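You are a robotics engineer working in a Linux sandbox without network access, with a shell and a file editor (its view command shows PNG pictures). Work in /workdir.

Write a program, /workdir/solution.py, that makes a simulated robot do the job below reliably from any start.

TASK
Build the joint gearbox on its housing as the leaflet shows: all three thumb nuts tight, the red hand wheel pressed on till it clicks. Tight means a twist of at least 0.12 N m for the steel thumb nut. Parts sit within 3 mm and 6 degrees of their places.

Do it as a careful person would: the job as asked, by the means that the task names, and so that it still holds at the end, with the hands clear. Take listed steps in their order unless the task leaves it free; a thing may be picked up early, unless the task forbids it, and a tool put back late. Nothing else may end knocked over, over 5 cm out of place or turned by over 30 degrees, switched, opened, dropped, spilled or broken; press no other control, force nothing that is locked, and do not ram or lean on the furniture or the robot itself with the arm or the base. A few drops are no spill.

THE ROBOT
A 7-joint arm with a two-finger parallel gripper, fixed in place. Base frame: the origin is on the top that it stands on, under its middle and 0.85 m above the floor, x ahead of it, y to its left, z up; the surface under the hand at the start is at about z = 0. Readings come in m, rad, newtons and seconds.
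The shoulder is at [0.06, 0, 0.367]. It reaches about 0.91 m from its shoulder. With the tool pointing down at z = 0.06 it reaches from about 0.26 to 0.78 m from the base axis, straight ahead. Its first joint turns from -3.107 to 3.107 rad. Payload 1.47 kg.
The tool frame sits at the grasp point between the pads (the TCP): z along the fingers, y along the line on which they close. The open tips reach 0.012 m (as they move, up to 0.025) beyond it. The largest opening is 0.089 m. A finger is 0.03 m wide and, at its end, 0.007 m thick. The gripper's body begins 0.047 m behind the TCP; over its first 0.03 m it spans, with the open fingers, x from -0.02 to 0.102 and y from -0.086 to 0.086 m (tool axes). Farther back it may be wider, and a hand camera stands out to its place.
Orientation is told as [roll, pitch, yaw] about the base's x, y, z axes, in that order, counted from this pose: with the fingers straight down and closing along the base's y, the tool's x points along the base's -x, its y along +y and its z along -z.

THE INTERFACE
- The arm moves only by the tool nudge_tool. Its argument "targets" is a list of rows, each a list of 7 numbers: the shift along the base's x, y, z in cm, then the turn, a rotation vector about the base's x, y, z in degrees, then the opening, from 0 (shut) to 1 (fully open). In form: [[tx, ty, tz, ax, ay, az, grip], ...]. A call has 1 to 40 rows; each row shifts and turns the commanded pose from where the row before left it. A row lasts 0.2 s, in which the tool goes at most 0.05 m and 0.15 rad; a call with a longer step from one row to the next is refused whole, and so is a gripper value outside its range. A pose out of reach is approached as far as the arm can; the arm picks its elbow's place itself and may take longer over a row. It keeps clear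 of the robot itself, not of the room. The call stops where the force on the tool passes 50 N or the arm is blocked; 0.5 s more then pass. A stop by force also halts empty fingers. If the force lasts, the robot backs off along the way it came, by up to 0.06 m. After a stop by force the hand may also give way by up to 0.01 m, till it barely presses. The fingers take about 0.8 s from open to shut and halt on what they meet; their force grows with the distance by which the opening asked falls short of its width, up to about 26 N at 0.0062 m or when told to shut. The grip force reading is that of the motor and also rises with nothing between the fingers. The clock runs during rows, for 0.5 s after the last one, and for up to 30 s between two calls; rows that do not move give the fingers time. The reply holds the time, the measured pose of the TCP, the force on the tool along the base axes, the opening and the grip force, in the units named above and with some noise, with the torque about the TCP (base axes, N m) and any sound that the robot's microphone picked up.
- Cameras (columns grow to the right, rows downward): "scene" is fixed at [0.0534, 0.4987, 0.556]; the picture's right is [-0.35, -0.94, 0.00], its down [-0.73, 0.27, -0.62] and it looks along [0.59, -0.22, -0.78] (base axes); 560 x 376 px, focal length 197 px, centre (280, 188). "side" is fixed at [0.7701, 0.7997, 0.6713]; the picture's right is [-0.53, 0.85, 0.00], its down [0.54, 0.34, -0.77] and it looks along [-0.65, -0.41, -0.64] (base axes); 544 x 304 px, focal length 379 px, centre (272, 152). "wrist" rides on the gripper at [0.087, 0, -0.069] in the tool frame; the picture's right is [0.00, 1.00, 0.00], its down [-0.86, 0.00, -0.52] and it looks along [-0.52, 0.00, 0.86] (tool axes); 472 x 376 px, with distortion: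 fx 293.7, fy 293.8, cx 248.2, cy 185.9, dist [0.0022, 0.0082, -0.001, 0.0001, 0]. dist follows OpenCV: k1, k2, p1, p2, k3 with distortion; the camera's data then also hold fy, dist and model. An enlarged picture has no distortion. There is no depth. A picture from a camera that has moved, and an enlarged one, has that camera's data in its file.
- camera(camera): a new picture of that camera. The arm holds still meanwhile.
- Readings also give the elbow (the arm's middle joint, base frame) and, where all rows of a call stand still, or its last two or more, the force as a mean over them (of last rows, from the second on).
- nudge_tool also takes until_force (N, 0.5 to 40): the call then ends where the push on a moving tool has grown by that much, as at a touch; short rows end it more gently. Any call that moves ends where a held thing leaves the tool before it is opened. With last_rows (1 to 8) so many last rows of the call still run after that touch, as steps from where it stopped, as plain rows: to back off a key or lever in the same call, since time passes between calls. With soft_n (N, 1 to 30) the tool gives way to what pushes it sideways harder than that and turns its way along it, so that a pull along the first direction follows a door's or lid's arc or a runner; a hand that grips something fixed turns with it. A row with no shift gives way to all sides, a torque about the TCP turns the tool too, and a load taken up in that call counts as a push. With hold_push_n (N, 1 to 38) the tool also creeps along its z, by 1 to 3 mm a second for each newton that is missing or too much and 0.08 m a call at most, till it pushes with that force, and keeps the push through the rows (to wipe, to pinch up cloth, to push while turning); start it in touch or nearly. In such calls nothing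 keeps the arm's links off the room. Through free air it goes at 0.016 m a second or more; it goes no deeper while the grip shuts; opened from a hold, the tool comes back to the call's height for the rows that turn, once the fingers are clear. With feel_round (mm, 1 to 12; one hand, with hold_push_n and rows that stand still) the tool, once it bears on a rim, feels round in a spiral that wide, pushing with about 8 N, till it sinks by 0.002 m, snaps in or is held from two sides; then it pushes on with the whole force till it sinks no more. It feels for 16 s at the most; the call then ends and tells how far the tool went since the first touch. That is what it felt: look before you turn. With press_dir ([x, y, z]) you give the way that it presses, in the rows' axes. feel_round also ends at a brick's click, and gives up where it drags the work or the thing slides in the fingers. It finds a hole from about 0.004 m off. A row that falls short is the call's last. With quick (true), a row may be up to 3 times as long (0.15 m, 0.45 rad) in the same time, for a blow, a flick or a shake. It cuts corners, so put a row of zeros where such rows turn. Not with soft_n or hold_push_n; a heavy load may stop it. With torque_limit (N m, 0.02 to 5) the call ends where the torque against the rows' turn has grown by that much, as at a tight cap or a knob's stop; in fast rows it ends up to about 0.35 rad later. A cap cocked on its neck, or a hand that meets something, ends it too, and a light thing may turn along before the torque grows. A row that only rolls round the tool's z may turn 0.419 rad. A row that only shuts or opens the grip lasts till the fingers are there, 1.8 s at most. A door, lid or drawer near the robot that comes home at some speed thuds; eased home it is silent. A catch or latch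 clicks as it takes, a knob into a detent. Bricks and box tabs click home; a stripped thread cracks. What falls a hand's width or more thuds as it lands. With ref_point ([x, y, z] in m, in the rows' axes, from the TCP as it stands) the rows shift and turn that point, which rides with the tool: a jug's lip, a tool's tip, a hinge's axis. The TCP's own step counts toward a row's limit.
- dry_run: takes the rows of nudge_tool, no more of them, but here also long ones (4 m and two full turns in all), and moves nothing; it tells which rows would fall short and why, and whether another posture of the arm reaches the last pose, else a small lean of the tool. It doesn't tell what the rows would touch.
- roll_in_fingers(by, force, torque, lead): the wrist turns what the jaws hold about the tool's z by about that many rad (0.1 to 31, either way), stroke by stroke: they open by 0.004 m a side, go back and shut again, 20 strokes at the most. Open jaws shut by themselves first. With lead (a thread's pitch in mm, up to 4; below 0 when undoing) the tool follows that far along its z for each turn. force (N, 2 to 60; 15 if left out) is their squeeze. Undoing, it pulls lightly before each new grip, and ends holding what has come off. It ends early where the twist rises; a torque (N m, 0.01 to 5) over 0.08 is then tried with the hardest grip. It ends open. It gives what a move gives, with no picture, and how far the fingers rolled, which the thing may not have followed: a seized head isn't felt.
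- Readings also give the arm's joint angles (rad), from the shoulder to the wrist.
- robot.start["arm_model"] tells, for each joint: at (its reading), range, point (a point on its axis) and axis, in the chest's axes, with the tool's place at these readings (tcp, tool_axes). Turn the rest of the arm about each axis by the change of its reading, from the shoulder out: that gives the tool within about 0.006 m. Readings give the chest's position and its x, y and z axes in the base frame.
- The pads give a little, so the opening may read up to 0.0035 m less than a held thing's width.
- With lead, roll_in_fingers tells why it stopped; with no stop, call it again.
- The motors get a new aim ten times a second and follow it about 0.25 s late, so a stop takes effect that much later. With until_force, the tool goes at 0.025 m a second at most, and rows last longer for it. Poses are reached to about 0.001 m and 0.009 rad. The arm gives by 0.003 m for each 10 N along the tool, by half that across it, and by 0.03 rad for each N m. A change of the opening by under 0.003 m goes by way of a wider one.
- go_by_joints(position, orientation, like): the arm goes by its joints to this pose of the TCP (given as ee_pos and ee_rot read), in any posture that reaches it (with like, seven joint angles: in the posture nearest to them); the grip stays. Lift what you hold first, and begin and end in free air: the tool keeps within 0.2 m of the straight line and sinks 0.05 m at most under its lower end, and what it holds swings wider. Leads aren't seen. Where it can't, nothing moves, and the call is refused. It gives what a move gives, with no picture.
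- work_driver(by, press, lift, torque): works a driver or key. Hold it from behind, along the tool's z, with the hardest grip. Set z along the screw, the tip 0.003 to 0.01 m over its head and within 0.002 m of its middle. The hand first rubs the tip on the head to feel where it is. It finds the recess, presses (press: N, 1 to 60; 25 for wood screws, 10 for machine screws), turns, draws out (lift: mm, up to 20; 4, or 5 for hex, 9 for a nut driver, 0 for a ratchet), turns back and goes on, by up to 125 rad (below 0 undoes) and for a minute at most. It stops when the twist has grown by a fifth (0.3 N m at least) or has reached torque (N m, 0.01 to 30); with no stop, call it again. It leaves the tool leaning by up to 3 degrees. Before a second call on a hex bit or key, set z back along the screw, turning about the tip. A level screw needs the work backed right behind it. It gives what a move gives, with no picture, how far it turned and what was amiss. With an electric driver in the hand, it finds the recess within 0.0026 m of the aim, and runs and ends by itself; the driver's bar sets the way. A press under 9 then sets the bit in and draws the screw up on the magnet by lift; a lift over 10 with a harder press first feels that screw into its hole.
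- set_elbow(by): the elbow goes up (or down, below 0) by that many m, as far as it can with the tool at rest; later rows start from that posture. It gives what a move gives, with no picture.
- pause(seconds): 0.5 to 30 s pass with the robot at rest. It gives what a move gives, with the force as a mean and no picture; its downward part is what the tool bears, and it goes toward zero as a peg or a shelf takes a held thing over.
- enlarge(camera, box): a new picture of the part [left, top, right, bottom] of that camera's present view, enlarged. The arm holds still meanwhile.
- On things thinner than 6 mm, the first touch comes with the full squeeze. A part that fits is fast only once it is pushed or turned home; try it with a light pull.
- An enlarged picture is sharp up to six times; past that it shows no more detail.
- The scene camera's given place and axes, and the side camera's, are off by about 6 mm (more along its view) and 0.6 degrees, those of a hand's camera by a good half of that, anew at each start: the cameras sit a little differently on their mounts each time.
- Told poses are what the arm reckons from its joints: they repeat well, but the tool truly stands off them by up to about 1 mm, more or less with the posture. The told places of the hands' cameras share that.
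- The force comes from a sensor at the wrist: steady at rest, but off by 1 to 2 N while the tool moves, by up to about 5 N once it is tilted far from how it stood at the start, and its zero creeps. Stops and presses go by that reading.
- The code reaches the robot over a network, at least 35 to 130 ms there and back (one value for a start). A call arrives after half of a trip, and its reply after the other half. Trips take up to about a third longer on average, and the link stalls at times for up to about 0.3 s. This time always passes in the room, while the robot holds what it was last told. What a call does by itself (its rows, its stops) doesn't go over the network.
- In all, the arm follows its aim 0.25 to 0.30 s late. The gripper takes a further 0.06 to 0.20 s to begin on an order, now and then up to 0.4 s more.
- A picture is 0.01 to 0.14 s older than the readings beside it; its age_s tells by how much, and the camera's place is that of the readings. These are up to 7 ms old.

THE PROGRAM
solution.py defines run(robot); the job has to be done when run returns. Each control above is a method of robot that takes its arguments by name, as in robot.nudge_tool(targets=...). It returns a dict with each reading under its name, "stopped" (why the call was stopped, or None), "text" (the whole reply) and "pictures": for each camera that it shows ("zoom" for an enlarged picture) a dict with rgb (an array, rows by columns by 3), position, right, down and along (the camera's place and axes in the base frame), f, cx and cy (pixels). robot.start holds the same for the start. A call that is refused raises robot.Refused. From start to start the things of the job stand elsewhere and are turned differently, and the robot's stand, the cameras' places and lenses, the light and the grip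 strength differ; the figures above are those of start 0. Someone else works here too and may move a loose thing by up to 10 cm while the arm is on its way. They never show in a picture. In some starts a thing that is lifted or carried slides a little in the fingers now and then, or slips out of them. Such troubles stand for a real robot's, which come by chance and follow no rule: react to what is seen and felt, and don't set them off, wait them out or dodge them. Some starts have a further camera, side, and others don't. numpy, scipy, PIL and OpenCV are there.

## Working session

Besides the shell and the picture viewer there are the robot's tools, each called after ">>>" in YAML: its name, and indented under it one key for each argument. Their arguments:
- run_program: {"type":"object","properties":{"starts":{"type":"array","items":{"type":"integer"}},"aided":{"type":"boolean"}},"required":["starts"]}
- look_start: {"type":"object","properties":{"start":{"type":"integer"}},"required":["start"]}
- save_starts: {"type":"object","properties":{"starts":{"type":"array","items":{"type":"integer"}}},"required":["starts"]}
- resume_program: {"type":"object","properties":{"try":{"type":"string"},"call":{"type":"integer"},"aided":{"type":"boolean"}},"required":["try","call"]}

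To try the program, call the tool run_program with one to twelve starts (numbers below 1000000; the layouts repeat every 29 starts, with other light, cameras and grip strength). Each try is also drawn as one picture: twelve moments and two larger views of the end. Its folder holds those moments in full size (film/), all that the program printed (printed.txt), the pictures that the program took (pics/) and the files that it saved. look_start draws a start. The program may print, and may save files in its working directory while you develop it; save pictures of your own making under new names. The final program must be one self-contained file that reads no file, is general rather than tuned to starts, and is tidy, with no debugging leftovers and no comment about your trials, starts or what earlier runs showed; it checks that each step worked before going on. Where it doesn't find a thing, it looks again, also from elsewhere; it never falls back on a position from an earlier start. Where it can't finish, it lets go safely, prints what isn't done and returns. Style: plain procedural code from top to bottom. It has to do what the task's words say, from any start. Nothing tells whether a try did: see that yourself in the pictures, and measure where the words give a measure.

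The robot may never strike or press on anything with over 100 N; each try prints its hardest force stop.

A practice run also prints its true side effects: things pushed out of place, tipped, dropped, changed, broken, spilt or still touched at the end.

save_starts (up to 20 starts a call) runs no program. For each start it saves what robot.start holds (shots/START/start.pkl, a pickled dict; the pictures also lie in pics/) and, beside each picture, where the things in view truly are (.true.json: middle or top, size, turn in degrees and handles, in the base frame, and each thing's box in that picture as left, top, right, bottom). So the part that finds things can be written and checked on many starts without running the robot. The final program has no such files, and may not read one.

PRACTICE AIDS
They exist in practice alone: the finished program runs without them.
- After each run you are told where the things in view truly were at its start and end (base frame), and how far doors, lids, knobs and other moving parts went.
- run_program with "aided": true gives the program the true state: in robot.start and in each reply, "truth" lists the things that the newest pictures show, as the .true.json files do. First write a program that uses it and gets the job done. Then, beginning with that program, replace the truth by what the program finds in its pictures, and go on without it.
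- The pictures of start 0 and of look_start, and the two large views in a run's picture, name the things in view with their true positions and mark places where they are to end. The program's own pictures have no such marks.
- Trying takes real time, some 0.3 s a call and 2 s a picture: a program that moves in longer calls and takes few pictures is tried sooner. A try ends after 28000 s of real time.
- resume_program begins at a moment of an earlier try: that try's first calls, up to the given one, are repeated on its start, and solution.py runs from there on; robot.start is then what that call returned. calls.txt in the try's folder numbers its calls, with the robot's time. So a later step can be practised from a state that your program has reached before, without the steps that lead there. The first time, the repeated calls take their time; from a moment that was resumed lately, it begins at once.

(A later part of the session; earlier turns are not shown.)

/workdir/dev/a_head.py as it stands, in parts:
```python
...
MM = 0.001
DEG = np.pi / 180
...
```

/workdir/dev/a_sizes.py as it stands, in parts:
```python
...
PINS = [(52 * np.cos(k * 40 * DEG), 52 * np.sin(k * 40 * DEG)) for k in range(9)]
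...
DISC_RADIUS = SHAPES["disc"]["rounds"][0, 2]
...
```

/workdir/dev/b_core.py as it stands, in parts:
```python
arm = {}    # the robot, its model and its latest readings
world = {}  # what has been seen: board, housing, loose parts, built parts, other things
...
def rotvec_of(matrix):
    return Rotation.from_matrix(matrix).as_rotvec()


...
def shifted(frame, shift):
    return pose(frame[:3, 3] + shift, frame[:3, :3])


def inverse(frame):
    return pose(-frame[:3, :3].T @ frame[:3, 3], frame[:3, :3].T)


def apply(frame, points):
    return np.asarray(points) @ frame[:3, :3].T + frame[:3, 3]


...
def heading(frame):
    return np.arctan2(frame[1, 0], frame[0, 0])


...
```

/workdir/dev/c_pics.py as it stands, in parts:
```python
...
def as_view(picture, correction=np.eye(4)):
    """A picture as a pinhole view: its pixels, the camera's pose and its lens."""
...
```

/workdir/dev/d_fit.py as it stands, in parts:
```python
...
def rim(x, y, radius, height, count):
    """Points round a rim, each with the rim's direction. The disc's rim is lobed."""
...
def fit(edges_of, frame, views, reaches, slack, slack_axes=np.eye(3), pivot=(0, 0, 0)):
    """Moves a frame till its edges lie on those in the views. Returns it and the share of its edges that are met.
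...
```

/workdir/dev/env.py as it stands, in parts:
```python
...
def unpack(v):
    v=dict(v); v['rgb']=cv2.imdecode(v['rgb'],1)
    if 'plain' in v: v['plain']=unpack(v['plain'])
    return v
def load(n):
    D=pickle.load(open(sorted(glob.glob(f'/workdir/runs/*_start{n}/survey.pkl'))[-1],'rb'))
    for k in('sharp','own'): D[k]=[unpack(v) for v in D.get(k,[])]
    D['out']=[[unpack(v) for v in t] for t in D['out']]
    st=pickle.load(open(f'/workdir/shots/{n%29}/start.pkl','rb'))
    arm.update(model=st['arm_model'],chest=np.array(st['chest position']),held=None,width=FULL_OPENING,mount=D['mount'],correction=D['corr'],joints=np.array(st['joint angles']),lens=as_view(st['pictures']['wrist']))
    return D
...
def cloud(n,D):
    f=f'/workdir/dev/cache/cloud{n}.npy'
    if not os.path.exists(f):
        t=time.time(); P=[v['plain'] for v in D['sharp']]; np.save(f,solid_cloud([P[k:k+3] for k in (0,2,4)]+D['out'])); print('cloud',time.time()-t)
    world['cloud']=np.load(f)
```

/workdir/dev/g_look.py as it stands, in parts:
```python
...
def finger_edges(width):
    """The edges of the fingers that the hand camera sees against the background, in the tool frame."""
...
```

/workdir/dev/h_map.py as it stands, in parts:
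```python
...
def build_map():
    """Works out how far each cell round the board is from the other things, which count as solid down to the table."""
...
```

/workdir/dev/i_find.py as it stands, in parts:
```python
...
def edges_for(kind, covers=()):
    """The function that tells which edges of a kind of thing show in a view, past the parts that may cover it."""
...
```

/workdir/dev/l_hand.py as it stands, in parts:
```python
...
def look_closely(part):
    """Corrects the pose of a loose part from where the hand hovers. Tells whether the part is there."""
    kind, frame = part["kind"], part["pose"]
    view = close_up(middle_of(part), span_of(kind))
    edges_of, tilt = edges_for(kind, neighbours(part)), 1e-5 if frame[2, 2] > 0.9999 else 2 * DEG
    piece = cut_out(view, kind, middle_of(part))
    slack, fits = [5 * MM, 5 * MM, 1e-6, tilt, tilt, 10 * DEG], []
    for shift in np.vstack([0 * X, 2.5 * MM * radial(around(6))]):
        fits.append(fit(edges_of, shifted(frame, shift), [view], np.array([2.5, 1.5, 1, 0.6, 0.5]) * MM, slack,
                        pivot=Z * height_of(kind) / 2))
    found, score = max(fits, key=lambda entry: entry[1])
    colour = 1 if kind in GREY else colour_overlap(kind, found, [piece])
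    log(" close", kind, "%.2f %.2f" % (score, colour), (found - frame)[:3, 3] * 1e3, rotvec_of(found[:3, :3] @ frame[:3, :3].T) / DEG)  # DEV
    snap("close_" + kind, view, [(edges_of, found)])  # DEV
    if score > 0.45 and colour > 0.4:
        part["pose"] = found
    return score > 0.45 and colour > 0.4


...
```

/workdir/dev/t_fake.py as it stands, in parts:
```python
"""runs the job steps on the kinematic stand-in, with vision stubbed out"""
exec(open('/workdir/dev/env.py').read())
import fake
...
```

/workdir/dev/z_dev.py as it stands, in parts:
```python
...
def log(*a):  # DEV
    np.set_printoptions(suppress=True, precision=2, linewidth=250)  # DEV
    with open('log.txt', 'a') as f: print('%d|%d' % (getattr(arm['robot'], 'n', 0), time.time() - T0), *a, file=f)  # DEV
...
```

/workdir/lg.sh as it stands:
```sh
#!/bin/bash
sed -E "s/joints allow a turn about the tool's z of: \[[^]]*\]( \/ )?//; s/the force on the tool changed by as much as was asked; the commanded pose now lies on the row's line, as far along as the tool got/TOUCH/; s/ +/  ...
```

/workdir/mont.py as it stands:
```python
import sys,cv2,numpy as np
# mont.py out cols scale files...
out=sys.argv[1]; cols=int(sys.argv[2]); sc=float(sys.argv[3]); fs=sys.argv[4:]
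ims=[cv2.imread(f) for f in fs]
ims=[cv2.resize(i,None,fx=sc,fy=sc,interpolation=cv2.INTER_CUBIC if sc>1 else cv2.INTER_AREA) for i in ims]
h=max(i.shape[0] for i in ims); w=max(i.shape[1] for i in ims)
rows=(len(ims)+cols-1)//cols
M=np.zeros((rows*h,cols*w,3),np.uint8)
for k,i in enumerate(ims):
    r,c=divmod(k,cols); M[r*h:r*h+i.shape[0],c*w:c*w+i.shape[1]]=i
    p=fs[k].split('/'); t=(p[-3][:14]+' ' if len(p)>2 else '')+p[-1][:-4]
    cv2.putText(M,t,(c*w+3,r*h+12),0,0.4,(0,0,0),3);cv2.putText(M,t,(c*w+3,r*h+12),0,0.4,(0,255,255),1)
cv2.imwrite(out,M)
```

```bash
cd /workdir && ./lg.sh runs/009_start2/log.txt | grep -v -E "until_force: 5|^\S+ (close|grip|true)" | cut -c1-260 | awk 'NR<=34'; echo ...;  ./lg.sh runs/009_start2/log.txt | sed -n '/ ring \[/,$p' | grep -v -E "until_force: 5" | cut -c1-300
```

```text
0|0 2 [MemTotal:, 4080368, kB, MemFree:, 3561732, kB, MemAvailable:, 3624048]
12|25 calib 0.99 [-0.09 1.86 -2.13] [ 0.07 -0.01 -0.03]
22|43 tilt [0.1 0.23] left [ 0.04 -0.04 -0.08 -0.01 0.05 0.05]
152|249 found [(disc, 0.77, [198, 266, 28], 0), (flange, 0.87, [196, 156, 37], 0), (ring, 0.9, [321, 176, 30], 0), (wheel, 0.85, [223, 770, 10], 0), (shaft, 0.79, [233, 566, 45], 0), (roller, 0.82, [275, 523, 28], 0), (roller, 0.78, [328, 732, 11], 0), (roller
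164|280 housing 0.67 4 [265.27 410.56 37.45] -0.2582056057105821 moved [-0.31 -0.61 -0.55]
164|280 shaft [0 0] [233.38 566.18 44.5 ] tilt 0 direct 1 lean 0 aside 0 slant 0 cost 0.5
176|298 hold shaft 0.86 [-0.01 -0.4 0.05] [ 0.89 0.87 -1.36] w 12.0 [ 0. 0.3 -0.2]
178|303 glide [ 0. 0. -38.5] {until_force: 4} err [-0.11 0.21 0.65] F [0. 0.2 0.2] w 12.0 stopped in row 10: TOUCH
178|303 over 0.1
181|306 seat shaft 0.82 [-0.2 -0.21 0. ] [-0. -0. 2.79]
181|307 bearing [0 0] [379.96 518.38 24. ] tilt 0 direct 1 lean 0 aside 0 slant 0 cost 1.4
193|323 hold bearing 0.93 [-0.23 -0.68 -0.25] [-0.09 0.09 0.05] w 32.1 [-0.1 0. -0.5]
196|328 glide [ 0. 0. -44.5] {until_force: 4} err [-0.08 -0.28 0.46] F [ 0. 0. -0.5] w 32.1 
196|328 over -0.0
198|331 glide [ 0. 0. -16.5] {until_force: 4} err [-0.38 -0.31 12.66] F [-0.1 0. -0.1] w 32.1 stopped in row 3: TOUCH
198|331 over 12.2
199|338 glide [0. 0. 0.] {hold_push_n: 8, feel_round: 2, press_dir: [0, 0, -1]} err [ 1.1 0.8 -12.2] F [-0.89 -1.64 4.02] w 32.1 the tool went since the first touch: [0.0008, -0.0001, -0.0116] / stopped in row 1: it sank and bears again, or is held from two si
200|340 glide [ 0. 0. -0.46] {until_force: 4} err [ 0.1 -0.1 0.46] F [-0.5 -0.2 -0.1] w 32.1 
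200|340 over -0.0
203|344 seat bearing 0.42 [0.54 0.07 0. ] [ 0. -0. -0.]
203|345 disc [0 0] [197.84 265.87 28. ] tilt 0 direct 1 lean 0 aside 0 slant 0 cost 1.9
216|363 hold disc 0.86 [-0.03 -0.9 0.31] [ 0.07 -0.2 0.09] w 40.7 [ 0. -0.1 -0.8]
218|369 glide [ 0. 0. -61.5] {until_force: 4} err [-0.35 0.57 11.49] F [ 0. -0.1 -0.9] w 40.7 stopped in row 15: TOUCH
218|369 over 11.0
219|428 glide [0. 0. 0.] {hold_push_n: 8, feel_round: 2, press_dir: [0, 0, -1]} err [ 2.2 0.1 -13.2] F [-0.45 -0.54 6.73] w 40.7 the tool went since the first touch: [0.0013, -0.0003, -0.0016]
220|432 glide [0. 0. 1.71] {until_force: 4} err [-0.2 -1.1 -1.51] F [-1.9 1.4 3.4] w 40.7 
220|432 over -2.0
223|437 seat disc 0.95 [ 1.51 -0.71 -0. ] [ 0. 0. -0.74]
223|448 roller [52. 0.] [275.2 523.27 28. ] tilt 0 direct 1 lean 20 aside 0 slant 20 cost 1.9
236|472 hold roller 0.90 [ 0.12 -0.69 0.29] [ 0.05 0.16 -0.17] w 14.0 [-0.3 0. 0. ]
238|479 glide [ 0. 0. -49.5] {until_force: 4} err [ 0.36 0.59 10.4 ] F [-0.7 0.1 0.4] w 14.0 stopped in row 13: TOUCH
238|479 over 9.9
239|534 glide [0. 0. 0.] {hold_push_n: 8, feel_round: 2, press_dir: [0, 0, -1]} err [ 0.3 -0.2 -0.3] F [-1.82 -1.69 7.8 ] w 14.0 the tool went since the first touch: [0.0001, -0.0005, -0.0002]
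240|538 glide [ 0.3 -0.2 -10.4] {until_force: 4} err [-0.2 -0.3 10.1] F [-1.2 2.3 0.5] w 14.0 stopped in row 2: TOUCH
...
399|1215 ring [0 0] [320.99 176.3 30. ] tilt 0 direct 1 lean 0 aside 0 slant 0 cost 1.0
403|1222 close ring 0.94 1.00 [ 0.25 -0.38 -0. ] [ 0. -0. 0.01]
406|1228 grip 26.5 of 27.4 [-0.23 0.05 -0.21]
411|1239 hold ring 0.92 [ 0.11 -0.09 0.35] [ 0.13 -0.05 -0.86] w 26.5 [-0.3 0.1 -1.8]
413|1244 glide [ 0. 0. -41.5] {until_force: 4} err [-0.37 -0. 9.65] F [-0.5 -0.2 -2. ] w 26.5 stopped in row 10: TOUCH
413|1244 over 9.1
414|1254 glide [0. 0. 0.] {hold_push_n: 8, feel_round: 2, press_dir: [0, 0, -1]} err [ 0.2 0.9 -7.9] F [-1.07 -0.57 3.3 ] w 26.5 the tool went since the first touch: [-0.0007, -0.0002, -0.0055] / stopped in row 1: it sank and bears again, or is held from two sides; the commanded pose is now the meas
415|1257 glide [ 0. 0. -1.75] {until_force: 4} err [ 0.1 -0.2 2.25] F [-0.6 0.1 -1.7] w 26.5 stopped in row 1: TOUCH
415|1257 over 3.9
416|1319 glide [0. 0. 0.] {hold_push_n: 8, feel_round: 3, press_dir: [0, 0, -1]} err [-1.5 0.4 -2.3] F [-0.47 0.31 5.85] w 26.5 the tool went since the first touch: [-0.0012, -0.0002, -0.0012] / stopped in row 1: it sank and bears again, or is held from two sides; the commanded pose is now the measu
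417|1322 glide [0. 0. 0.05] {until_force: 4} err [ 0.9 -0.3 0.65] F [-0.8 -0.1 -1.9] w 26.5 stopped in row 1: TOUCH
417|1322 over 2.1
418|1378 glide [0. 0. 0.] {hold_push_n: 8, feel_round: 4, press_dir: [0, 0, -1]} err [-1.4 -1.1 -0.8] F [-1.58 -0.68 5.95] w 26.5 the tool went since the first touch: [-0.0015, -0.0016, -0.0005]
419|1381 glide [-1.4 -1.1 -0.65] {until_force: 4} err [ 0.4 -0.8 0.35] F [1.3 0.9 5.3] w 26.5 
419|1381 over 0.5
422|1388 seat ring 0.34 [-0.89 -0.21 -0.01] [ 0. -0. 0.17]
422|1388 nut [52. 0.] [375.05 623.49 25. ] tilt 0 direct 1 lean 0 aside 0 slant 0 cost 0.5
426|1392 close nut 0.86 0.83 [ 0.28 -0.33 -0. ] [ 0. -0. 0.]
429|1400 grip 21.6 of 21.6 [-0.28 -0.44 -0.07]
434|1409 hold nut 0.89 [-0.1 -0.3 -0.18] [-0.05 1.17 -0.02] w 21.6 [-0.2 -0.4 -0.7]
436|1413 glide [ 0. 0. -12.5] {until_force: 4} err [0.54 0.46 2.89] F [-0.6 -0.8 0.5] w 21.6 stopped in row 4: TOUCH
436|1413 over 2.4
437|1531 roll [316.8 409.6 113.7] None fingers rolled: 18.675 / strokes: 7 [chest axes, fingers rolled, strokes]
439|1554 roll [316.8 409.6 115.1] the grip shut on nothing fingers rolled: 0.0 / strokes: 0 / stopped: the grip shut on nothing [chest axes, fingers rolled, strokes]
441|1556 roll [316.8 409.6 115.1] the jaws are shut, and hold nothing fingers rolled: 0.0 / strokes: 0 / stopped: the jaws are shut, and hold nothing [chest axes, fingers rolled, strokes]
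443|1558 roll [316.8 409.6 115.1] the jaws are shut, and hold nothing fingers rolled: 0.0 / strokes: 0 / stopped: the jaws are shut, and hold nothing [chest axes, fingers rolled, strokes]
445|1560 roll [316.8 409.6 115.1] the jaws are shut, and hold nothing fingers rolled: 0.0 / strokes: 0 / stopped: the jaws are shut, and hold nothing [chest axes, fingers rolled, strokes]
447|1562 roll [316.8 409.6 115.1] the jaws are shut, and hold nothing fingers rolled: 0.0 / strokes: 0 / stopped: the jaws are shut, and hold nothing [chest axes, fingers rolled, strokes]
451|1567 seat nut 0.25 [ 0.6 0.32 -0.01] [-0. -0. -0.]
451|1575 nut [-26. 45.] [311.01 674.39 25. ] tilt 0 direct 0 lean 0 aside 6 slant 0 cost 0.7
455|1582 close nut 0.88 0.79 [-0.1 -0.39 -0. ] [ 0. -0. -0.]
458|1588 grip 21.6 of 21.6 [-0.52 -0.05 0.52]
462|1594 hold nut 0.90 [ 0.07 -0.08 0.34] [-0.04 0.6 -0.35] w 21.6 [-0.2 -0.2 -0.7]
465|1598 glide [ 0. 0. -7.] {until_force: 2.5} err [-0.1 0. 1.66] F [-0.7 -0.1 -0.3] w 21.6 stopped in row 6: TOUCH
467|1600 nut [-26. 45.] [ 75.42 520.7 7. ] tilt 0 direct 1 lean 0 aside 0 slant 0 cost 0.4
471|1603 close nut 0.89 0.70 [-0.18 0.13 -0. ] [ 0. 0. -0.]
474|1606 grip 21.6 of 21.6 [-0.45 -0.42 -0.03]
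479|1611 hold nut 0.89 [ 0.06 -0.28 0.31] [-0.03 0.44 -0.08] w 21.6 [-0.2 -0.3 -0.4]
481|1614 glide [ 0. 0. -12.5] {until_force: 4} err [ 0.1 -0.42 0.39] F [-0.3 -0.6 -0.2] w 21.6 
481|1614 over -0.1
482|1730 roll [239.3 454.8 100.2] None fingers rolled: 18.675 / strokes: 7 [chest axes, fingers rolled, strokes]
484|1884 roll [239.2 455. 97.4] the twist at the wrist rose to the torque asked for fingers rolled: 15.184 / strokes: 7 / stopped: the twist at the wrist rose to the torque asked for [chest axes, fingers rolled, strokes]
488|1889 seat nut 0.86 [-0.25 -0.06 0. ] [-0. -0. -0.]
488|1897 nut [-26. -45.] [363.05 732.55 7. ] tilt 0 None
488|1906 nut [-26. -45.] [363.05 732.55 7. ] tilt 0 None
488|1914 nut [-26. -45.] [363.05 732.55 7. ] tilt 0 None
488|1922 nut [-26. -45.] [363.05 732.55 7. ] tilt 0 None
```

```bash
cd /workdir && ./lg.sh runs/009_start26/log.txt | sed -n '/ ring \[/,$p' | grep -v -E "until_force: 5" | cut -c1-260; ./lg.sh runs/009_start*/log.txt | grep feel_round | cut -c1-260; grep -h heard runs/009_start*/log.txt | wc -l; tail -3 runs/009_start15/calls.txt | cut -c1-300
```

```text
391|1143 ring [0 0] [319.41 174.66 30. ] tilt 0 direct 1 lean 0 aside 0 slant 0 cost 1.0
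395|1147 close ring 0.92 1.00 [-0.28 0.33 -0. ] [ 0. -0. -0.15]
398|1153 grip 26.4 of 27.4 [0.05 0.32 0.22]
403|1161 hold ring 0.92 [-0.23 -0.03 0.16] [ 0.14 -0.2 0.82] w 26.4 [ 0.2 0.3 -1.8]
405|1167 glide [ 0. 0. -41.5] {until_force: 4} err [0.2 0.17 8.84] F [ 0.2 0.5 -1.3] w 26.4 stopped in row 11: TOUCH
405|1167 over 8.2
406|1231 glide [0. 0. 0.] {hold_push_n: 8, feel_round: 2, press_dir: [0, 0, -1]} err [-0.2 1.8 -7.7] F [-3.6 0.87 6.17] w 26.9 the tool went since the first touch: [0.0, 0.0016, -0.0039]
407|1234 glide [ 0. 0. -1.14] {until_force: 4} err [ 0.7 -0.8 0.64] F [-2.1 0. -1.4] w 26.4 stopped in row 1: TOUCH
407|1234 over 1.6
408|1293 glide [0. 0. 0.] {hold_push_n: 8, feel_round: 3, press_dir: [0, 0, -1]} err [-1.8 -0.7 -0.8] F [-0.89 1.49 6.39] w 26.4 the tool went since the first touch: [-0.0016, -0.0012, -0.0004] / stopped in row 1: it sank and bears again, or is held from two s
409|1297 glide [0. 0. 0.16] {until_force: 4} err [ 0.5 -0.3 1.54] F [ 0.4 -0.9 2.9] w 26.4 
409|1297 over 1.5
412|1303 seat ring 0.36 [-0.9 -0.34 -0. ] [ 0. -0. -0.18]
412|1303 nut [52. 0.] [325.22 593.2 25. ] tilt 0 direct 1 lean 0 aside 0 slant 0 cost 0.4
416|1307 close nut 0.87 0.71 [-0.1 0.59 -0. ] [ 0. -0. 0.]
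419|1313 grip 20.7 of 21.6 [0.23 0.74 0.33]
424|1321 hold nut 0.90 [ 0.13 -0.04 0.45] [-0.01 0.82 -0.01] w 20.7 [ 0.3 0.5 -0.2]
426|1325 glide [ 0. 0. -12.5] {until_force: 4} err [0.09 0.46 2.55] F [-0.1 0.5 0.8] w 20.7 stopped in row 4: TOUCH
426|1325 over 2.1
427|1457 roll [316.6 409.3 111. ] None fingers rolled: 18.326 / strokes: 7 [chest axes, fingers rolled, strokes]
429|1511 roll [319.1 410.7 114.1] the grip shut on nothing fingers rolled: 3.142 / strokes: 2 / stopped: the grip shut on nothing [chest axes, fingers rolled, strokes]
431|1519 roll [319.2 410.7 114.1] the jaws are shut, and hold nothing fingers rolled: 0.0 / strokes: 0 / stopped: the jaws are shut, and hold nothing [chest axes, fingers rolled, strokes]
433|1526 roll [319.1 410.7 114.1] the jaws are shut, and hold nothing fingers rolled: 0.0 / strokes: 0 / stopped: the jaws are shut, and hold nothing [chest axes, fingers rolled, strokes]
435|1532 roll [319.1 410.7 114.1] the jaws are shut, and hold nothing fingers rolled: 0.0 / strokes: 0 / stopped: the jaws are shut, and hold nothing [chest axes, fingers rolled, strokes]
437|1539 roll [319.1 410.7 114.1] the jaws are shut, and hold nothing fingers rolled: 0.0 / strokes: 0 / stopped: the jaws are shut, and hold nothing [chest axes, fingers rolled, strokes]
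441|1548 seat nut 0.24 [ 1.01 0.49 -0. ] [-0. 0. -0.]
441|1557 nut [-26. 45.] [251.05 701.04 25. ] tilt 0 direct 0 lean 10 aside -6 slant 10 cost 1.3
445|1564 close nut 0.86 0.59 [ 0.19 0.46 -0. ] [ 0. 0. -0.]
448|1570 grip 21.9 of 21.6 [-0.05 0.75 0.09]
452|1575 hold nut 0.89 [ 0.13 -0.06 0.58] [-0. 1.15 0.26] w 21.9 [-0.1 1.2 -0.4]
455|1579 glide [ 0. 0. -7.] {until_force: 2.5} err [0.6 0.31 1.48] F [0.1 1.1 0.6] w 21.9 stopped in row 6: TOUCH
457|1581 nut [-26. 45.] [ 24.03 577.68 7. ] tilt 0 direct 1 lean 0 aside 0 slant 0 cost 0.4
461|1584 close nut 0.87 0.82 [ 0.62 -0.13 -0. ] [ 0. 0. -0.]
464|1586 grip 21.6 of 21.6 [0.13 0.39 0.07]
469|1594 hold nut 0.88 [ 0.04 -0.06 0.2 ] [-0.03 1.14 0.02] w 21.6 [ 0. 0.6 -0.2]
471|1597 glide [ 0. 0. -12.5] {until_force: 4} err [ 0.28 0. -0.3 ] F [-0.2 0.6 -0.1] w 21.6 
471|1597 over -0.8
472|1712 roll [238.9 455. 99.5] None fingers rolled: 18.5 / strokes: 7 [chest axes, fingers rolled, strokes]
474|1858 roll [239.1 455.3 97.7] the twist at the wrist rose to the torque asked for fingers rolled: 15.202 / strokes: 7 / stopped: the twist at the wrist rose to the torque asked for [chest axes, fingers rolled, strokes]
478|1862 seat nut 0.88 [-0.45 -0.33 -0.01] [-0. -0. -0.]
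478|1869 nut [-26. -45.] [141.85 756.26 7. ] tilt 0 direct 0 lean 20 aside 11 slant 20 cost 1.7
482|1878 close nut 0.87 0.90 [ 0.5 -0.6 -0. ] [-0. -0. -0.]
485|1882 grip 21.9 of 21.6 [0.09 1.34 0.32]
489|1889 hold nut 0.88 [-0.05 0.17 0.15] [0.01 1.53 1.3 ] w 21.9 [-0.5 1.1 -0.1]
492|1895 glide [ 0. 0. -7.] {until_force: 2.5} err [0.43 0.37 2.48] F [-0.5 0.7 0.4] w 21.9 stopped in row 5: TOUCH
494|1897 nut [-26. -45.] [ 24.03 577.68 7. ] tilt 0 direct 1 lean 0 aside 0 slant 0 cost 0.5
498|1900 close nut 0.86 0.83 [-0.39 0.4 -0. ] [ 0. -0. 0.]
501|1904 grip 21.6 of 21.6 [0.1 0.57 0.28]
506|1911 hold nut 0.88 [0.14 0.14 0.46] [0.06 0.87 0.02] w 21.6 [0.2 0.2 0.2]
508|1914 glide [ 0. 0. -12.5] {until_force: 4} err [0.48 0.22 0.63] F [0.3 0.3 0. ] w 21.6 
508|1914 over 0.1
509|2054 roll [239.1 363.2 103.5] None fingers rolled: 17.279 / strokes: 7 [chest axes, fingers rolled, strokes]
511|2253 roll [240.2 363.3 106.9] None fingers rolled: 18.85 / strokes: 7 [chest axes, fingers rolled, strokes]
513|2400 roll [240.9 362. 111.8] the grip shut on nothing fingers rolled: 9.425 / strokes: 4 / stopped: the grip shut on nothing [chest axes, fingers rolled, strokes]
515|2413 roll [240.9 362. 111.9] the jaws are shut, and hold nothing fingers rolled: 0.0 / strokes: 0 / stopped: the jaws are shut, and hold nothing [chest axes, fingers rolled, strokes]
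517|2426 roll [240.9 362. 111.9] the jaws are shut, and hold nothing fingers rolled: 0.0 / strokes: 0 / stopped: the jaws are shut, and hold nothing [chest axes, fingers rolled, strokes]
519|2439 roll [240.9 362. 111.9] the jaws are shut, and hold nothing fingers rolled: 0.0 / strokes: 0 / stopped: the jaws are shut, and hold nothing [chest axes, fingers rolled, strokes]
523|2447 seat nut 0.45 [ 0.42 -0.93 0.02] [-0. -0. 0.]
523|2451 flange [0 0] [194.62 154.81 37. ] tilt 0 direct 1 lean 30 aside 11 slant 30 cost 2.4
527|2459 close flange 0.91 0.94 [-0.46 -0.24 0. ] [-0. 0. -0.47]
530|2468 grip 27.5 of 28.0 [-0.93 -0.34 0.2 ]
535|2478 hold flange 0.91 [-0.33 -0.1 0.26] [-0.13 -0.36 0.11] w 27.5 [-1. -0.2 -0.4]
537|2486 glide [ 0. 0. -41.5] {until_force: 4} err [ 0.41 -0.36 34.07] F [-0.9 -0.4 0.9] w 27.5 stopped in row 4: TOUCH
537|2486 over 33.6
538|2564 glide [0. 0. 0.] {hold_push_n: 8, feel_round: 2, press_dir: [0, 0, -1]} err [-0.1 -0.1 -0.5] F [-1.07 -1.02 7.33] w 26.9 the tool went since the first touch: [0.0006, -0.0011, -0.0007]
539|2569 glide [ -0.1 -0.1 -34.07] {until_force: 4} err [ 1. -0.7 32.87] F [-0.8 -0.2 -0.9] w 26.4 stopped in row 2: TOUCH
539|2569 over 32.4
540|2593 glide [0. 0. 0.] {hold_push_n: 8, feel_round: 3, press_dir: [0, 0, -1]} err [ -5.3 1.1 -14.6] F [-0.54 -0.35 6.02] w 26.4 the tool went since the first touch: [-0.0049, 0.0018, -0.0136] / stopped in row 1: it sank and bears again, or is held from two 
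541|2599 glide [ 0. 0. -18.27] {until_force: 4} err [ 0.3 -0.1 18.07] F [-0.7 -0.4 0.1] w 26.4 stopped in row 2: TOUCH
541|2599 over 17.6
542|2688 glide [0. 0. 0.] {hold_push_n: 8, feel_round: 4, press_dir: [0, 0, -1]} err [ 0. -2.9 -3.5] F [-1.27 -0.72 7.07] w 26.4 the tool went since the first touch: [-0.0001, -0.0037, -0.0033]
543|2694 glide [ 0. 0. -14.57] {until_force: 4} err [ 0. 0.1 14.47] F [-0.6 0.9 0.6] w 26.4 stopped in row 2: TOUCH
543|2694 over 13.9
546|2704 seat flange 0.29 [ 0.9 -0.36 -0.48] [-0. 0. -0.]
574|2725 looked for flange [0.26 0.41 0.06] 0.13 4 []
178|331 glide [0. 0. 0.] {hold_push_n: 8, feel_round: 2, press_dir: [0, 0, -1]} err [ 0.1 -0.3 -31.3] F [-0.25 -2.51 6.87] w 11.5 the tool went since the first touch: [0.0003, 0.0003, -0.0012]
402|871 glide [0. 0. 0.] {hold_push_n: 8, feel_round: 2, press_dir: [0, 0, -1]} err [ 0.2 -1.2 -28.7] F [ 1.2 -0.71 6.1 ] w 13.1 the tool went since the first touch: [-0.0001, 0.0003, -0.0017]
424|988 glide [0. 0. 0.] {hold_push_n: 8, feel_round: 2, press_dir: [0, 0, -1]} err [ 0.4 -0.2 -27.8] F [ 2.78 -0.79 5.99] w 13.1 the tool went since the first touch: [-0.0001, 0.0004, -0.0008]
199|338 glide [0. 0. 0.] {hold_push_n: 8, feel_round: 2, press_dir: [0, 0, -1]} err [ 1.1 0.8 -12.2] F [-0.89 -1.64 4.02] w 32.1 the tool went since the first touch: [0.0008, -0.0001, -0.0116] / stopped in row 1: it sank and bears again, or is held from two si
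219|428 glide [0. 0. 0.] {hold_push_n: 8, feel_round: 2, press_dir: [0, 0, -1]} err [ 2.2 0.1 -13.2] F [-0.45 -0.54 6.73] w 40.7 the tool went since the first touch: [0.0013, -0.0003, -0.0016]
239|534 glide [0. 0. 0.] {hold_push_n: 8, feel_round: 2, press_dir: [0, 0, -1]} err [ 0.3 -0.2 -0.3] F [-1.82 -1.69 7.8 ] w 14.0 the tool went since the first touch: [0.0001, -0.0005, -0.0002]
241|591 glide [0. 0. 0.] {hold_push_n: 8, feel_round: 3, press_dir: [0, 0, -1]} err [ 0.4 0.8 -0.2] F [-0.5 -0.46 7.51] w 14.0 the tool went since the first touch: [0.0002, 0.0008, -0.0003]
243|618 glide [0. 0. 0.] {hold_push_n: 8, feel_round: 4, press_dir: [0, 0, -1]} err [-0.2 -0.7 -0.5] F [-1.14 -0.83 7.53] w 14.0 the tool went since the first touch: [-0.0001, -0.001, 0.0] / stopped in row 1: it sank and bears again, or is held from two sides;
263|714 glide [0. 0. 0.] {hold_push_n: 8, feel_round: 2, press_dir: [0, 0, -1]} err [ 0. 0. -0.6] F [-2.3 -0.59 7.62] w 13.6 the tool went since the first touch: [0.0001, -0.0001, -0.0005]
265|774 glide [0. 0. 0.] {hold_push_n: 8, feel_round: 3, press_dir: [0, 0, -1]} err [-0.3 0.4 -0.2] F [-0.16 -0.04 7.55] w 13.2 the tool went since the first touch: [-0.0002, 0.0002, -0.0001]
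267|808 glide [0. 0. 0.] {hold_push_n: 8, feel_round: 4, press_dir: [0, 0, -1]} err [ 0.2 -0.6 -9.6] F [-0.55 -0.72 6.77] w 13.2 the tool went since the first touch: [-0.0001, -0.0009, -0.0093] / stopped in row 1: it sank and bears again, or is held from two s
287|911 glide [0. 0. 0.] {hold_push_n: 8, feel_round: 2, press_dir: [0, 0, -1]} err [ -0.7 0.1 -26.6] F [-1.41 -1.77 6.79] w 13.2 the tool went since the first touch: [0.0001, 0.0003, -0.0002]
307|1010 glide [0. 0. 0.] {hold_push_n: 8, feel_round: 2, press_dir: [0, 0, -1]} err [ 0.4 -0.9 -41. ] F [ 0.16 -1.94 6.6 ] w 13.6 the tool went since the first touch: [0.0001, 0.0003, -0.0003]
342|1105 glide [0. 0. 0.] {hold_push_n: 8, feel_round: 2, press_dir: [0, 0, -1]} err [ 1.4 -1.5 -27.4] F [-0.7 -0.14 4.83] w 13.6 the tool went since the first touch: [0.0012, -0.0018, -0.0272] / stopped in row 1: it sank and bears again, or is held from two s
414|1254 glide [0. 0. 0.] {hold_push_n: 8, feel_round: 2, press_dir: [0, 0, -1]} err [ 0.2 0.9 -7.9] F [-1.07 -0.57 3.3 ] w 26.5 the tool went since the first touch: [-0.0007, -0.0002, -0.0055] / stopped in row 1: it sank and bears again, or is held from two s
416|1319 glide [0. 0. 0.] {hold_push_n: 8, feel_round: 3, press_dir: [0, 0, -1]} err [-1.5 0.4 -2.3] F [-0.47 0.31 5.85] w 26.5 the tool went since the first touch: [-0.0012, -0.0002, -0.0012] / stopped in row 1: it sank and bears again, or is held from two si
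418|1378 glide [0. 0. 0.] {hold_push_n: 8, feel_round: 4, press_dir: [0, 0, -1]} err [-1.4 -1.1 -0.8] F [-1.58 -0.68 5.95] w 26.5 the tool went since the first touch: [-0.0015, -0.0016, -0.0005]
200|387 glide [0. 0. 0.] {hold_push_n: 8, feel_round: 2, press_dir: [0, 0, -1]} err [ 0. 1.4 -15.3] F [-0.05 -0.55 6.74] w 32.0 the tool went since the first touch: [-0.0003, 0.0002, -0.0036]
219|497 glide [0. 0. 0.] {hold_push_n: 8, feel_round: 2, press_dir: [0, 0, -1]} err [ 0.2 0.4 -11.9] F [-1.92 -0.43 6.65] w 40.8 the tool went since the first touch: [0.0002, -0.0004, -0.0002]
239|627 glide [0. 0. 0.] {hold_push_n: 8, feel_round: 2, press_dir: [0, 0, -1]} err [ 0.1 -0.1 -1.8] F [-1.2 0.47 7.37] w 13.9 the tool went since the first touch: [-0.0001, -0.0001, -0.0019]
241|686 glide [0. 0. 0.] {hold_push_n: 8, feel_round: 3, press_dir: [0, 0, -1]} err [ 0.2 1.7 -2.2] F [-1.05 -0.1 7.17] w 13.3 the tool went since the first touch: [0.0003, 0.0017, -0.0012]
243|753 glide [0. 0. 0.] {hold_push_n: 8, feel_round: 4, press_dir: [0, 0, -1]} err [-0.7 0.2 -0.5] F [-0.06 0.87 7.45] w 13.3 the tool went since the first touch: [-0.0007, 0.0003, 0.0]
263|865 glide [0. 0. 0.] {hold_push_n: 8, feel_round: 2, press_dir: [0, 0, -1]} err [ 0.1 0.9 -4.8] F [-2.29 -0.19 7.3 ] w 13.3 the tool went since the first touch: [-0.0001, 0.0005, -0.0007]
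406|1231 glide [0. 0. 0.] {hold_push_n: 8, feel_round: 2, press_dir: [0, 0, -1]} err [-0.2 1.8 -7.7] F [-3.6 0.87 6.17] w 26.9 the tool went since the first touch: [0.0, 0.0016, -0.0039]
408|1293 glide [0. 0. 0.] {hold_push_n: 8, feel_round: 3, press_dir: [0, 0, -1]} err [-1.8 -0.7 -0.8] F [-0.89 1.49 6.39] w 26.4 the tool went since the first touch: [-0.0016, -0.0012, -0.0004] / stopped in row 1: it sank and bears again, or is held from two s
538|2564 glide [0. 0. 0.] {hold_push_n: 8, feel_round: 2, press_dir: [0, 0, -1]} err [-0.1 -0.1 -0.5] F [-1.07 -1.02 7.33] w 26.9 the tool went since the first touch: [0.0006, -0.0011, -0.0007]
540|2593 glide [0. 0. 0.] {hold_push_n: 8, feel_round: 3, press_dir: [0, 0, -1]} err [ -5.3 1.1 -14.6] F [-0.54 -0.35 6.02] w 26.4 the tool went since the first touch: [-0.0049, 0.0018, -0.0136] / stopped in row 1: it sank and bears again, or is held from two 
542|2688 glide [0. 0. 0.] {hold_push_n: 8, feel_round: 4, press_dir: [0, 0, -1]} err [ 0. -2.9 -3.5] F [-1.27 -0.72 7.07] w 26.4 the tool went since the first touch: [-0.0001, -0.0037, -0.0033]
1
563 1260.1 s nudge_tool
564 1260.2 s enlarge
565 1261.5 s nudge_tool
```

```bash
cd /workdir
ls runs/009_start2/*.jpg | tr '\n' ' ' | sed 's#runs/009_start2/##g' | cut -c1-900; cd runs/009_start2; python3 ../../mont.py ../../pics/t.png 3 0.75 s0176*.jpg s0181*.jpg s0203*.jpg s0216*.jpg s0223*.jpg s0236*.jpg
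```

```text
s0168_close_shaft.jpg s0176_hold_shaft.jpg s0181_seat_shaft.jpg s0185_close_bearing.jpg s0193_hold_bearing.jpg s0203_seat_bearing.jpg s0208_close_disc.jpg s0216_hold_disc.jpg s0223_seat_disc.jpg s0228_close_roller.jpg s0236_hold_roller.jpg s0247_seat_roller.jpg s0252_close_roller.jpg s0260_hold_roller.jpg s0271_seat_roller.jpg s0276_close_roller.jpg s0284_hold_roller.jpg s0291_seat_roller.jpg s0296_close_roller.jpg s0304_hold_roller.jpg s0311_seat_roller.jpg s0316_close_roller.jpg s0323_hold_roller.jpg s0328_seat_roller.jpg s0332_close_roller.jpg s0339_hold_roller.jpg s0346_seat_roller.jpg s0350_close_roller.jpg s0358_hold_roller.jpg s0363_seat_roller.jpg s0368_close_roller.jpg s0376_hold_roller.jpg s0381_seat_roller.jpg s0386_close_roller.jpg s0394_hold_roller.jpg s0399_seat_roller.jpg s0403_close_ring.jpg s0411_hold_ring.jpg s0422_seat_ring.jpg s0426_close_nut.jpg s0434_hold_nut.jpg s0
```

View /workdir/pics/t.png

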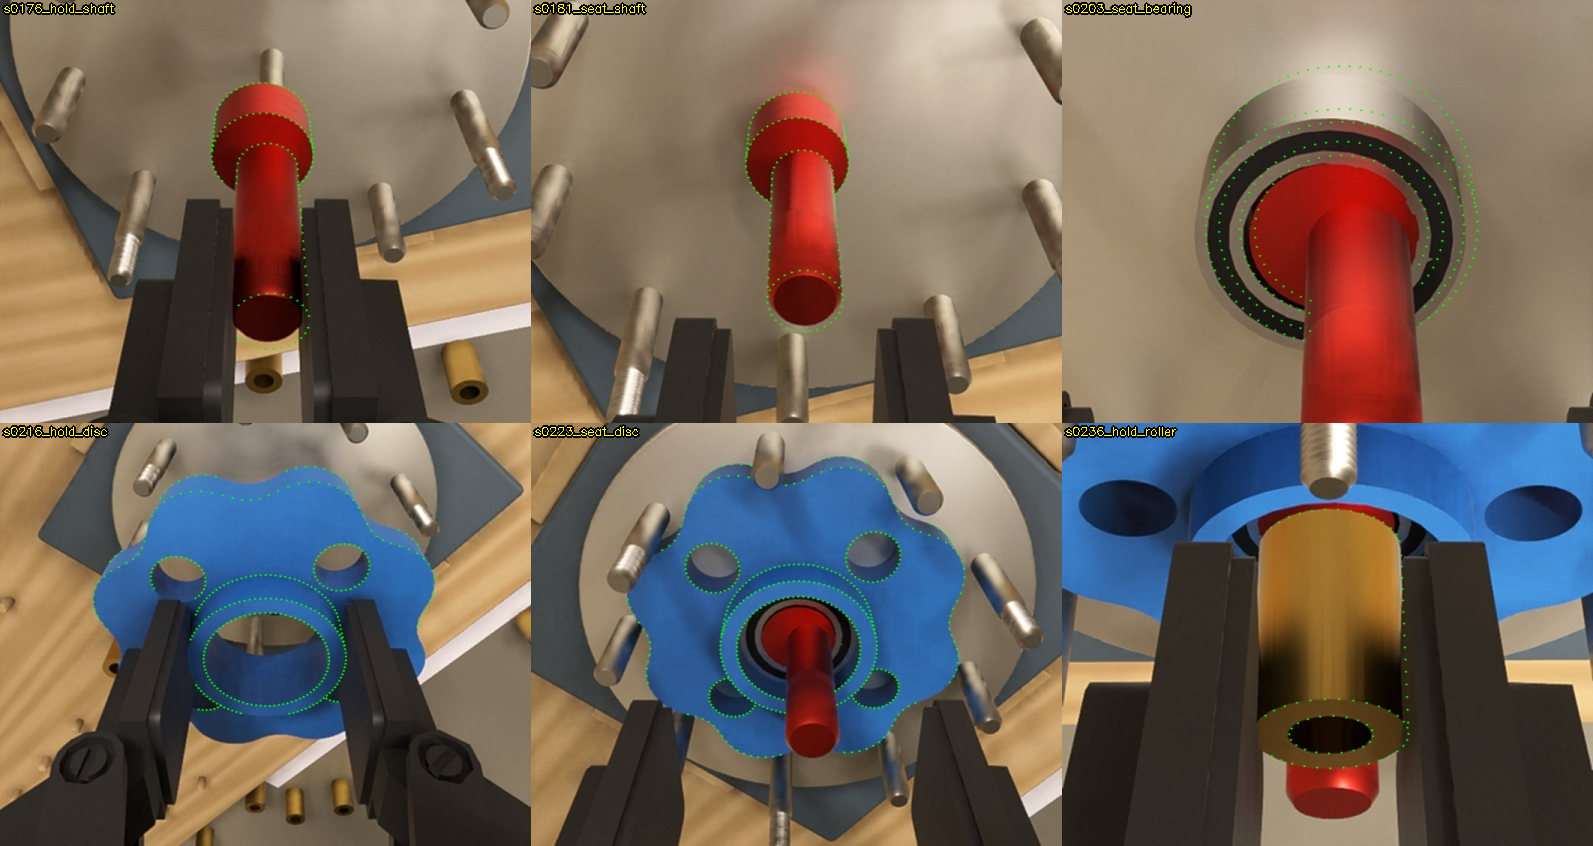

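```bash
cd /workdir && cat >> dev/env.py <<'E'
def stream(f):
    out=[]
    with open(f,'rb') as h:
        while True:
            try: out.append(pickle.load(h))
            except EOFError: return out
def snaps(run): return [(n,unpack(v),fr) for n,v,fr in stream(f'/workdir/runs/{run}/snaps.pkl')]
def state(run,call=0,mapped=False):
    st=stream(f'/workdir/runs/{run}/states.pkl'); n,tag,w,a=([s for s in st if s[0]<=call] or st[:1])[-1]
    world.clear(); world.update(w); arm.update(a); arm['lens']=as_view(pickle.load(open('/workdir/shots/0/start.pkl','rb'))['pictures']['wrist'])
    if mapped: world['cloud']=np.load(f'/workdir/runs/{run}/cloud.npy'); build_map()
    return n,tag
E
export OMP_NUM_THREADS=1 OPENBLAS_NUM_THREADS=1; cat > /tmp/a.py <<'E'
exec(open('/workdir/dev/env.py').read())
for run in ('009_start2','009_start15','009_start26'):
    state(run); R={}
    for n,v,fr in snaps(run):
        if n.endswith('roll'): continue
        f,s=fit(lambda _,v:finger_edges(v['width']),v['tool'],[v],np.array([1.5,1,.6,.4])*MM,[1e-5,2e-3,1e-5,1e-6,1e-6,1e-6],v['tool'][:3,:3])
        if s>.4: R.setdefault(n.split('_')[1],[]).append((inverse(v['tool'])@f)[1,3]*1e3)
    print(run,{k:(np.median(x).round(2),np.std(x).round(2),len(x)) for k,x in R.items()})
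    H=world['housing']
    for n,v,fr in snaps(run):
        if n.endswith('roll') or 'close' in n or not any(k in n for k in('shaft','disc','ring','flange')): continue
        state(run,int(n[1:5])); kind=n.split('_')[2]
        cov=[p for p in world['parts'] if p['built']]+[{'kind':kind,'pose':fr[0]}]
        f,s=fit(edges_for('housing',cov),H,[v],np.array([1.5,1,.6,.4])*MM,[1e-3]*3+[.002,.002,.005])
        print('  ',n,'%.2f'%s,(f-H)[:3,3]@v['tool'][:3,:3]*1e3,(f-H)[:3,3]*1e3,rotvec_of(f[:3,:3]@H[:3,:3].T)/DEG)
E
python3 /tmp/a.py
```

```text
009_start2 {'close': (np.float64(-0.25), np.float64(0.32), 12), 'hold': (np.float64(-0.42), np.float64(0.35), 16), 'seat': (np.float64(-0.39), np.float64(0.56), 6)}
   s0176_hold_shaft 0.80 [ 0.233 -0.273 -0.042] [0.301 0.196 0.041] [0.035 0.028 0.478]
   s0181_seat_shaft 0.85 [ 0.172 -0.408 -0.134] [0.289 0.338 0.126] [ 0.049 -0.007  0.438]
   s0193_hold_bearing 0.93 [ 0.554 -0.005 -0.38 ] [ 0.272 -0.478  0.387] [ 0.011 -0.015  0.069]
   s0203_seat_bearing 0.00 [0. 0. 0.] [0. 0. 0.] [0. 0. 0.]
   s0216_hold_disc 0.78 [ 0.399 -0.405 -0.034] [ 0.566 -0.054  0.035] [ 0.037 -0.071  0.364]
   s0223_seat_disc 0.81 [ 0.541 -0.264  0.027] [ 0.547 -0.251 -0.028] [ 0.049 -0.038  0.425]
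   s0411_hold_ring 0.82 [ 0.798 -0.253  0.361] [ 0.461  0.699 -0.361] [0.09  0.021 0.269]
   s0422_seat_ring 0.71 [ 0.273 -0.528  0.149] [-0.129  0.58  -0.15 ] [0.056 0.012 0.201]
009_start15 {'close': (np.float64(-0.33), np.float64(0.22), 16), 'hold': (np.float64(-0.61), np.float64(0.37), 19), 'seat': (np.float64(-0.63), np.float64(0.31), 7)}
   s0175_hold_shaft 0.84 [-0.521 -0.205  0.551] [-0.545 -0.118 -0.553] [ 0.044 -0.043  0.292]
   s0182_seat_shaft 0.89 [-0.454 -0.232  0.877] [-0.494 -0.052 -0.884] [ 0.028 -0.052  0.274]
   s0195_hold_bearing 0.98 [ 0.162 -0.301  0.297] [-0.002  0.34  -0.3  ] [ 0.002 -0.002 -0.006]
   s0203_seat_bearing 0.00 [0. 0. 0.] [0. 0. 0.] [0. 0. 0.]
   s0216_hold_disc 0.78 [-0.235 -0.469  0.766] [-0.583  0.134 -0.71 ] [ 0.015 -0.03   0.301]
   s0221_seat_disc 0.83 [-0.092 -0.361  0.835] [-0.415  0.135 -0.804] [ 0.106 -0.102  0.304]
   s0440_hold_ring 0.86 [-0.081 -1.034  0.629] [-0.719  0.749 -0.627] [ 0.084 -0.008  0.244]
   s0445_seat_ring 0.78 [-0.223 -1.03   0.643] [-0.84   0.643 -0.636] [0.029 0.039 0.186]
   s0543_hold_flange 0.00 [0. 0. 0.] [0. 0. 0.] [0. 0. 0.]
   s0548_seat_flange 0.99 [-0.013  0.077  0.095] [-0.039 -0.09  -0.075] [-0.     0.001  0.   ]
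009_start26 {'close': (np.float64(0.0), np.float64(0.14), 15), 'hold': (np.float64(0.19), np.float64(0.34), 19), 'seat': (np.float64(-0.15), np.float64(0.22), 7)}
   s0176_hold_shaft 0.86 [-0.43  -0.013  0.301] [ 0.428  0.043 -0.301] [-0.04  -0.057  0.012]
   s0181_seat_shaft 0.86 [-0.692  0.353  0.157] [ 0.637  0.444 -0.158] [-0.035 -0.022  0.033]
   s0194_hold_bearing 0.86 [-0.278 -0.093  0.428] [-0.18  -0.311 -0.375] [ 0.007 -0.014  0.025]
   s0204_seat_bearing 0.00 [0. 0. 0.] [0. 0. 0.] [0. 0. 0.]
   s0216_hold_disc 0.76 [-0.495 -0.125  0.769] [-0.468 -0.438 -0.664] [-0.036  0.001  0.042]
   s0223_seat_disc 0.80 [-0.2   -0.183  0.5  ] [-0.319 -0.131 -0.452] [-0.033 -0.044  0.037]
   s0403_hold_ring 0.80 [-0.049 -0.52   0.322] [-0.371  0.37  -0.318] [0.002 0.04  0.198]
   s0412_seat_ring 0.72 [ 0.122 -0.11   0.267] [ 0.022  0.163 -0.267] [-0.008  0.063  0.296]
   s0535_hold_flange 0.00 [0. 0. 0.] [0. 0. 0.] [0. 0. 0.]
   s0546_seat_flange 0.98 [-0.399 -0.369  0.325] [-0.621 -0.06  -0.107] [-0.     0.001 -0.   ]
```

```bash
cd /workdir
export OMP_NUM_THREADS=1 OPENBLAS_NUM_THREADS=1; cat > /tmp/a.py <<'E'
exec(open('/workdir/dev/env.py').read())
for run in ('009_start2','009_start15','009_start26'):
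    for n,v,fr in snaps(run):
        if 'seat_disc' not in n: continue
        state(run,int(n[1:5])-1); H=world['housing']
        cov=[p for p in world['parts'] if p['built']]+[{'kind':'disc','pose':fr[0]}]
        h,s=fit(edges_for('housing',cov),H,[v],np.array([1.5,1,.6,.4])*MM,[1e-3]*3+[.002,.002,.01])
        d,s2=fit(edges_for('disc',cov[:-1]+[{'kind':'housing','pose':h}]),shifted(fr[0],Z*(h[2,3]-fr[0][2,3])),[v],np.array([1.5,1,.6,.4])*MM,[1e-3]*2+[1e-6,1e-6,1e-6,.02])
        rel=inverse(h)@d; pts=apply(rel,rim(0,0,DISC_RADIUS,0,2000)[:,:3])[:,:2]*1e3
        print(run,'%.2f %.2f'%(s,s2),rel[:3,3]*1e3,'cam %.1f yaw %.2f'%(np.arctan2(rel[1,3],rel[0,3])/DEG,(heading(rel)/DEG+45)%90-45),np.array([np.linalg.norm(pts-p,axis=1).min()-7 for p in PINS]).round(2))
    os.system(f"grep -A9 -E ' roller \\[' runs/{run}/log.txt | grep -E 'over|roller \\[' | awk '/roller/{{printf \" | \"}} /over/{{printf $3\" \"}}'; echo")
E
python3 -u /tmp/a.py; cd runs; python3 ../mont.py ../pics/t.png 3 0.7 009_start2/s0247*.jpg 009_start2/s0271*.jpg 009_start26/s024?_seat*.jpg 009_start15/s0469*.jpg 009_start15/s0548*.jpg 009_start15/s0567*.jpg
```

```text
009_start2 0.81 0.95 [ 3.938 -0.335 -0.002] cam -4.9 yaw -1.53 [-0.78  0.82  1.84  2.09  1.82  1.36  0.78  0.06 -0.75]
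 | 9.9 9.6  | 8.4 7.7  | 26.1 -0.5  | 40.6 -0.4  | -0.1  | 26.6 -0.7  | 0.6  | 0.1  | 0.6 
009_start15 0.84 0.95 [ 2.599  0.763 -0.006] cam 16.4 yaw -1.01 [0.96 0.3  0.18 0.19 0.24 0.39 0.65 0.9  0.96]
 | 0.1  | -0.0  | -0.3  | -0.1  | 0.5  | 0.1  | 0.3  |  |  | 26.3 -2.2  | 26.3 
009_start26 0.81 0.92 [ 4.173 -0.244 -0.003] cam -3.3 yaw -1.21 [-0.88  0.55  1.71  2.12  1.99  1.63  1.11  0.34 -0.64]
 | 9.4 7.6  | 4.3 -0.5  | -0.1  | 0.2  | 0.3  | 1.4  | -0.1  | 0.3  | 0.3 
```

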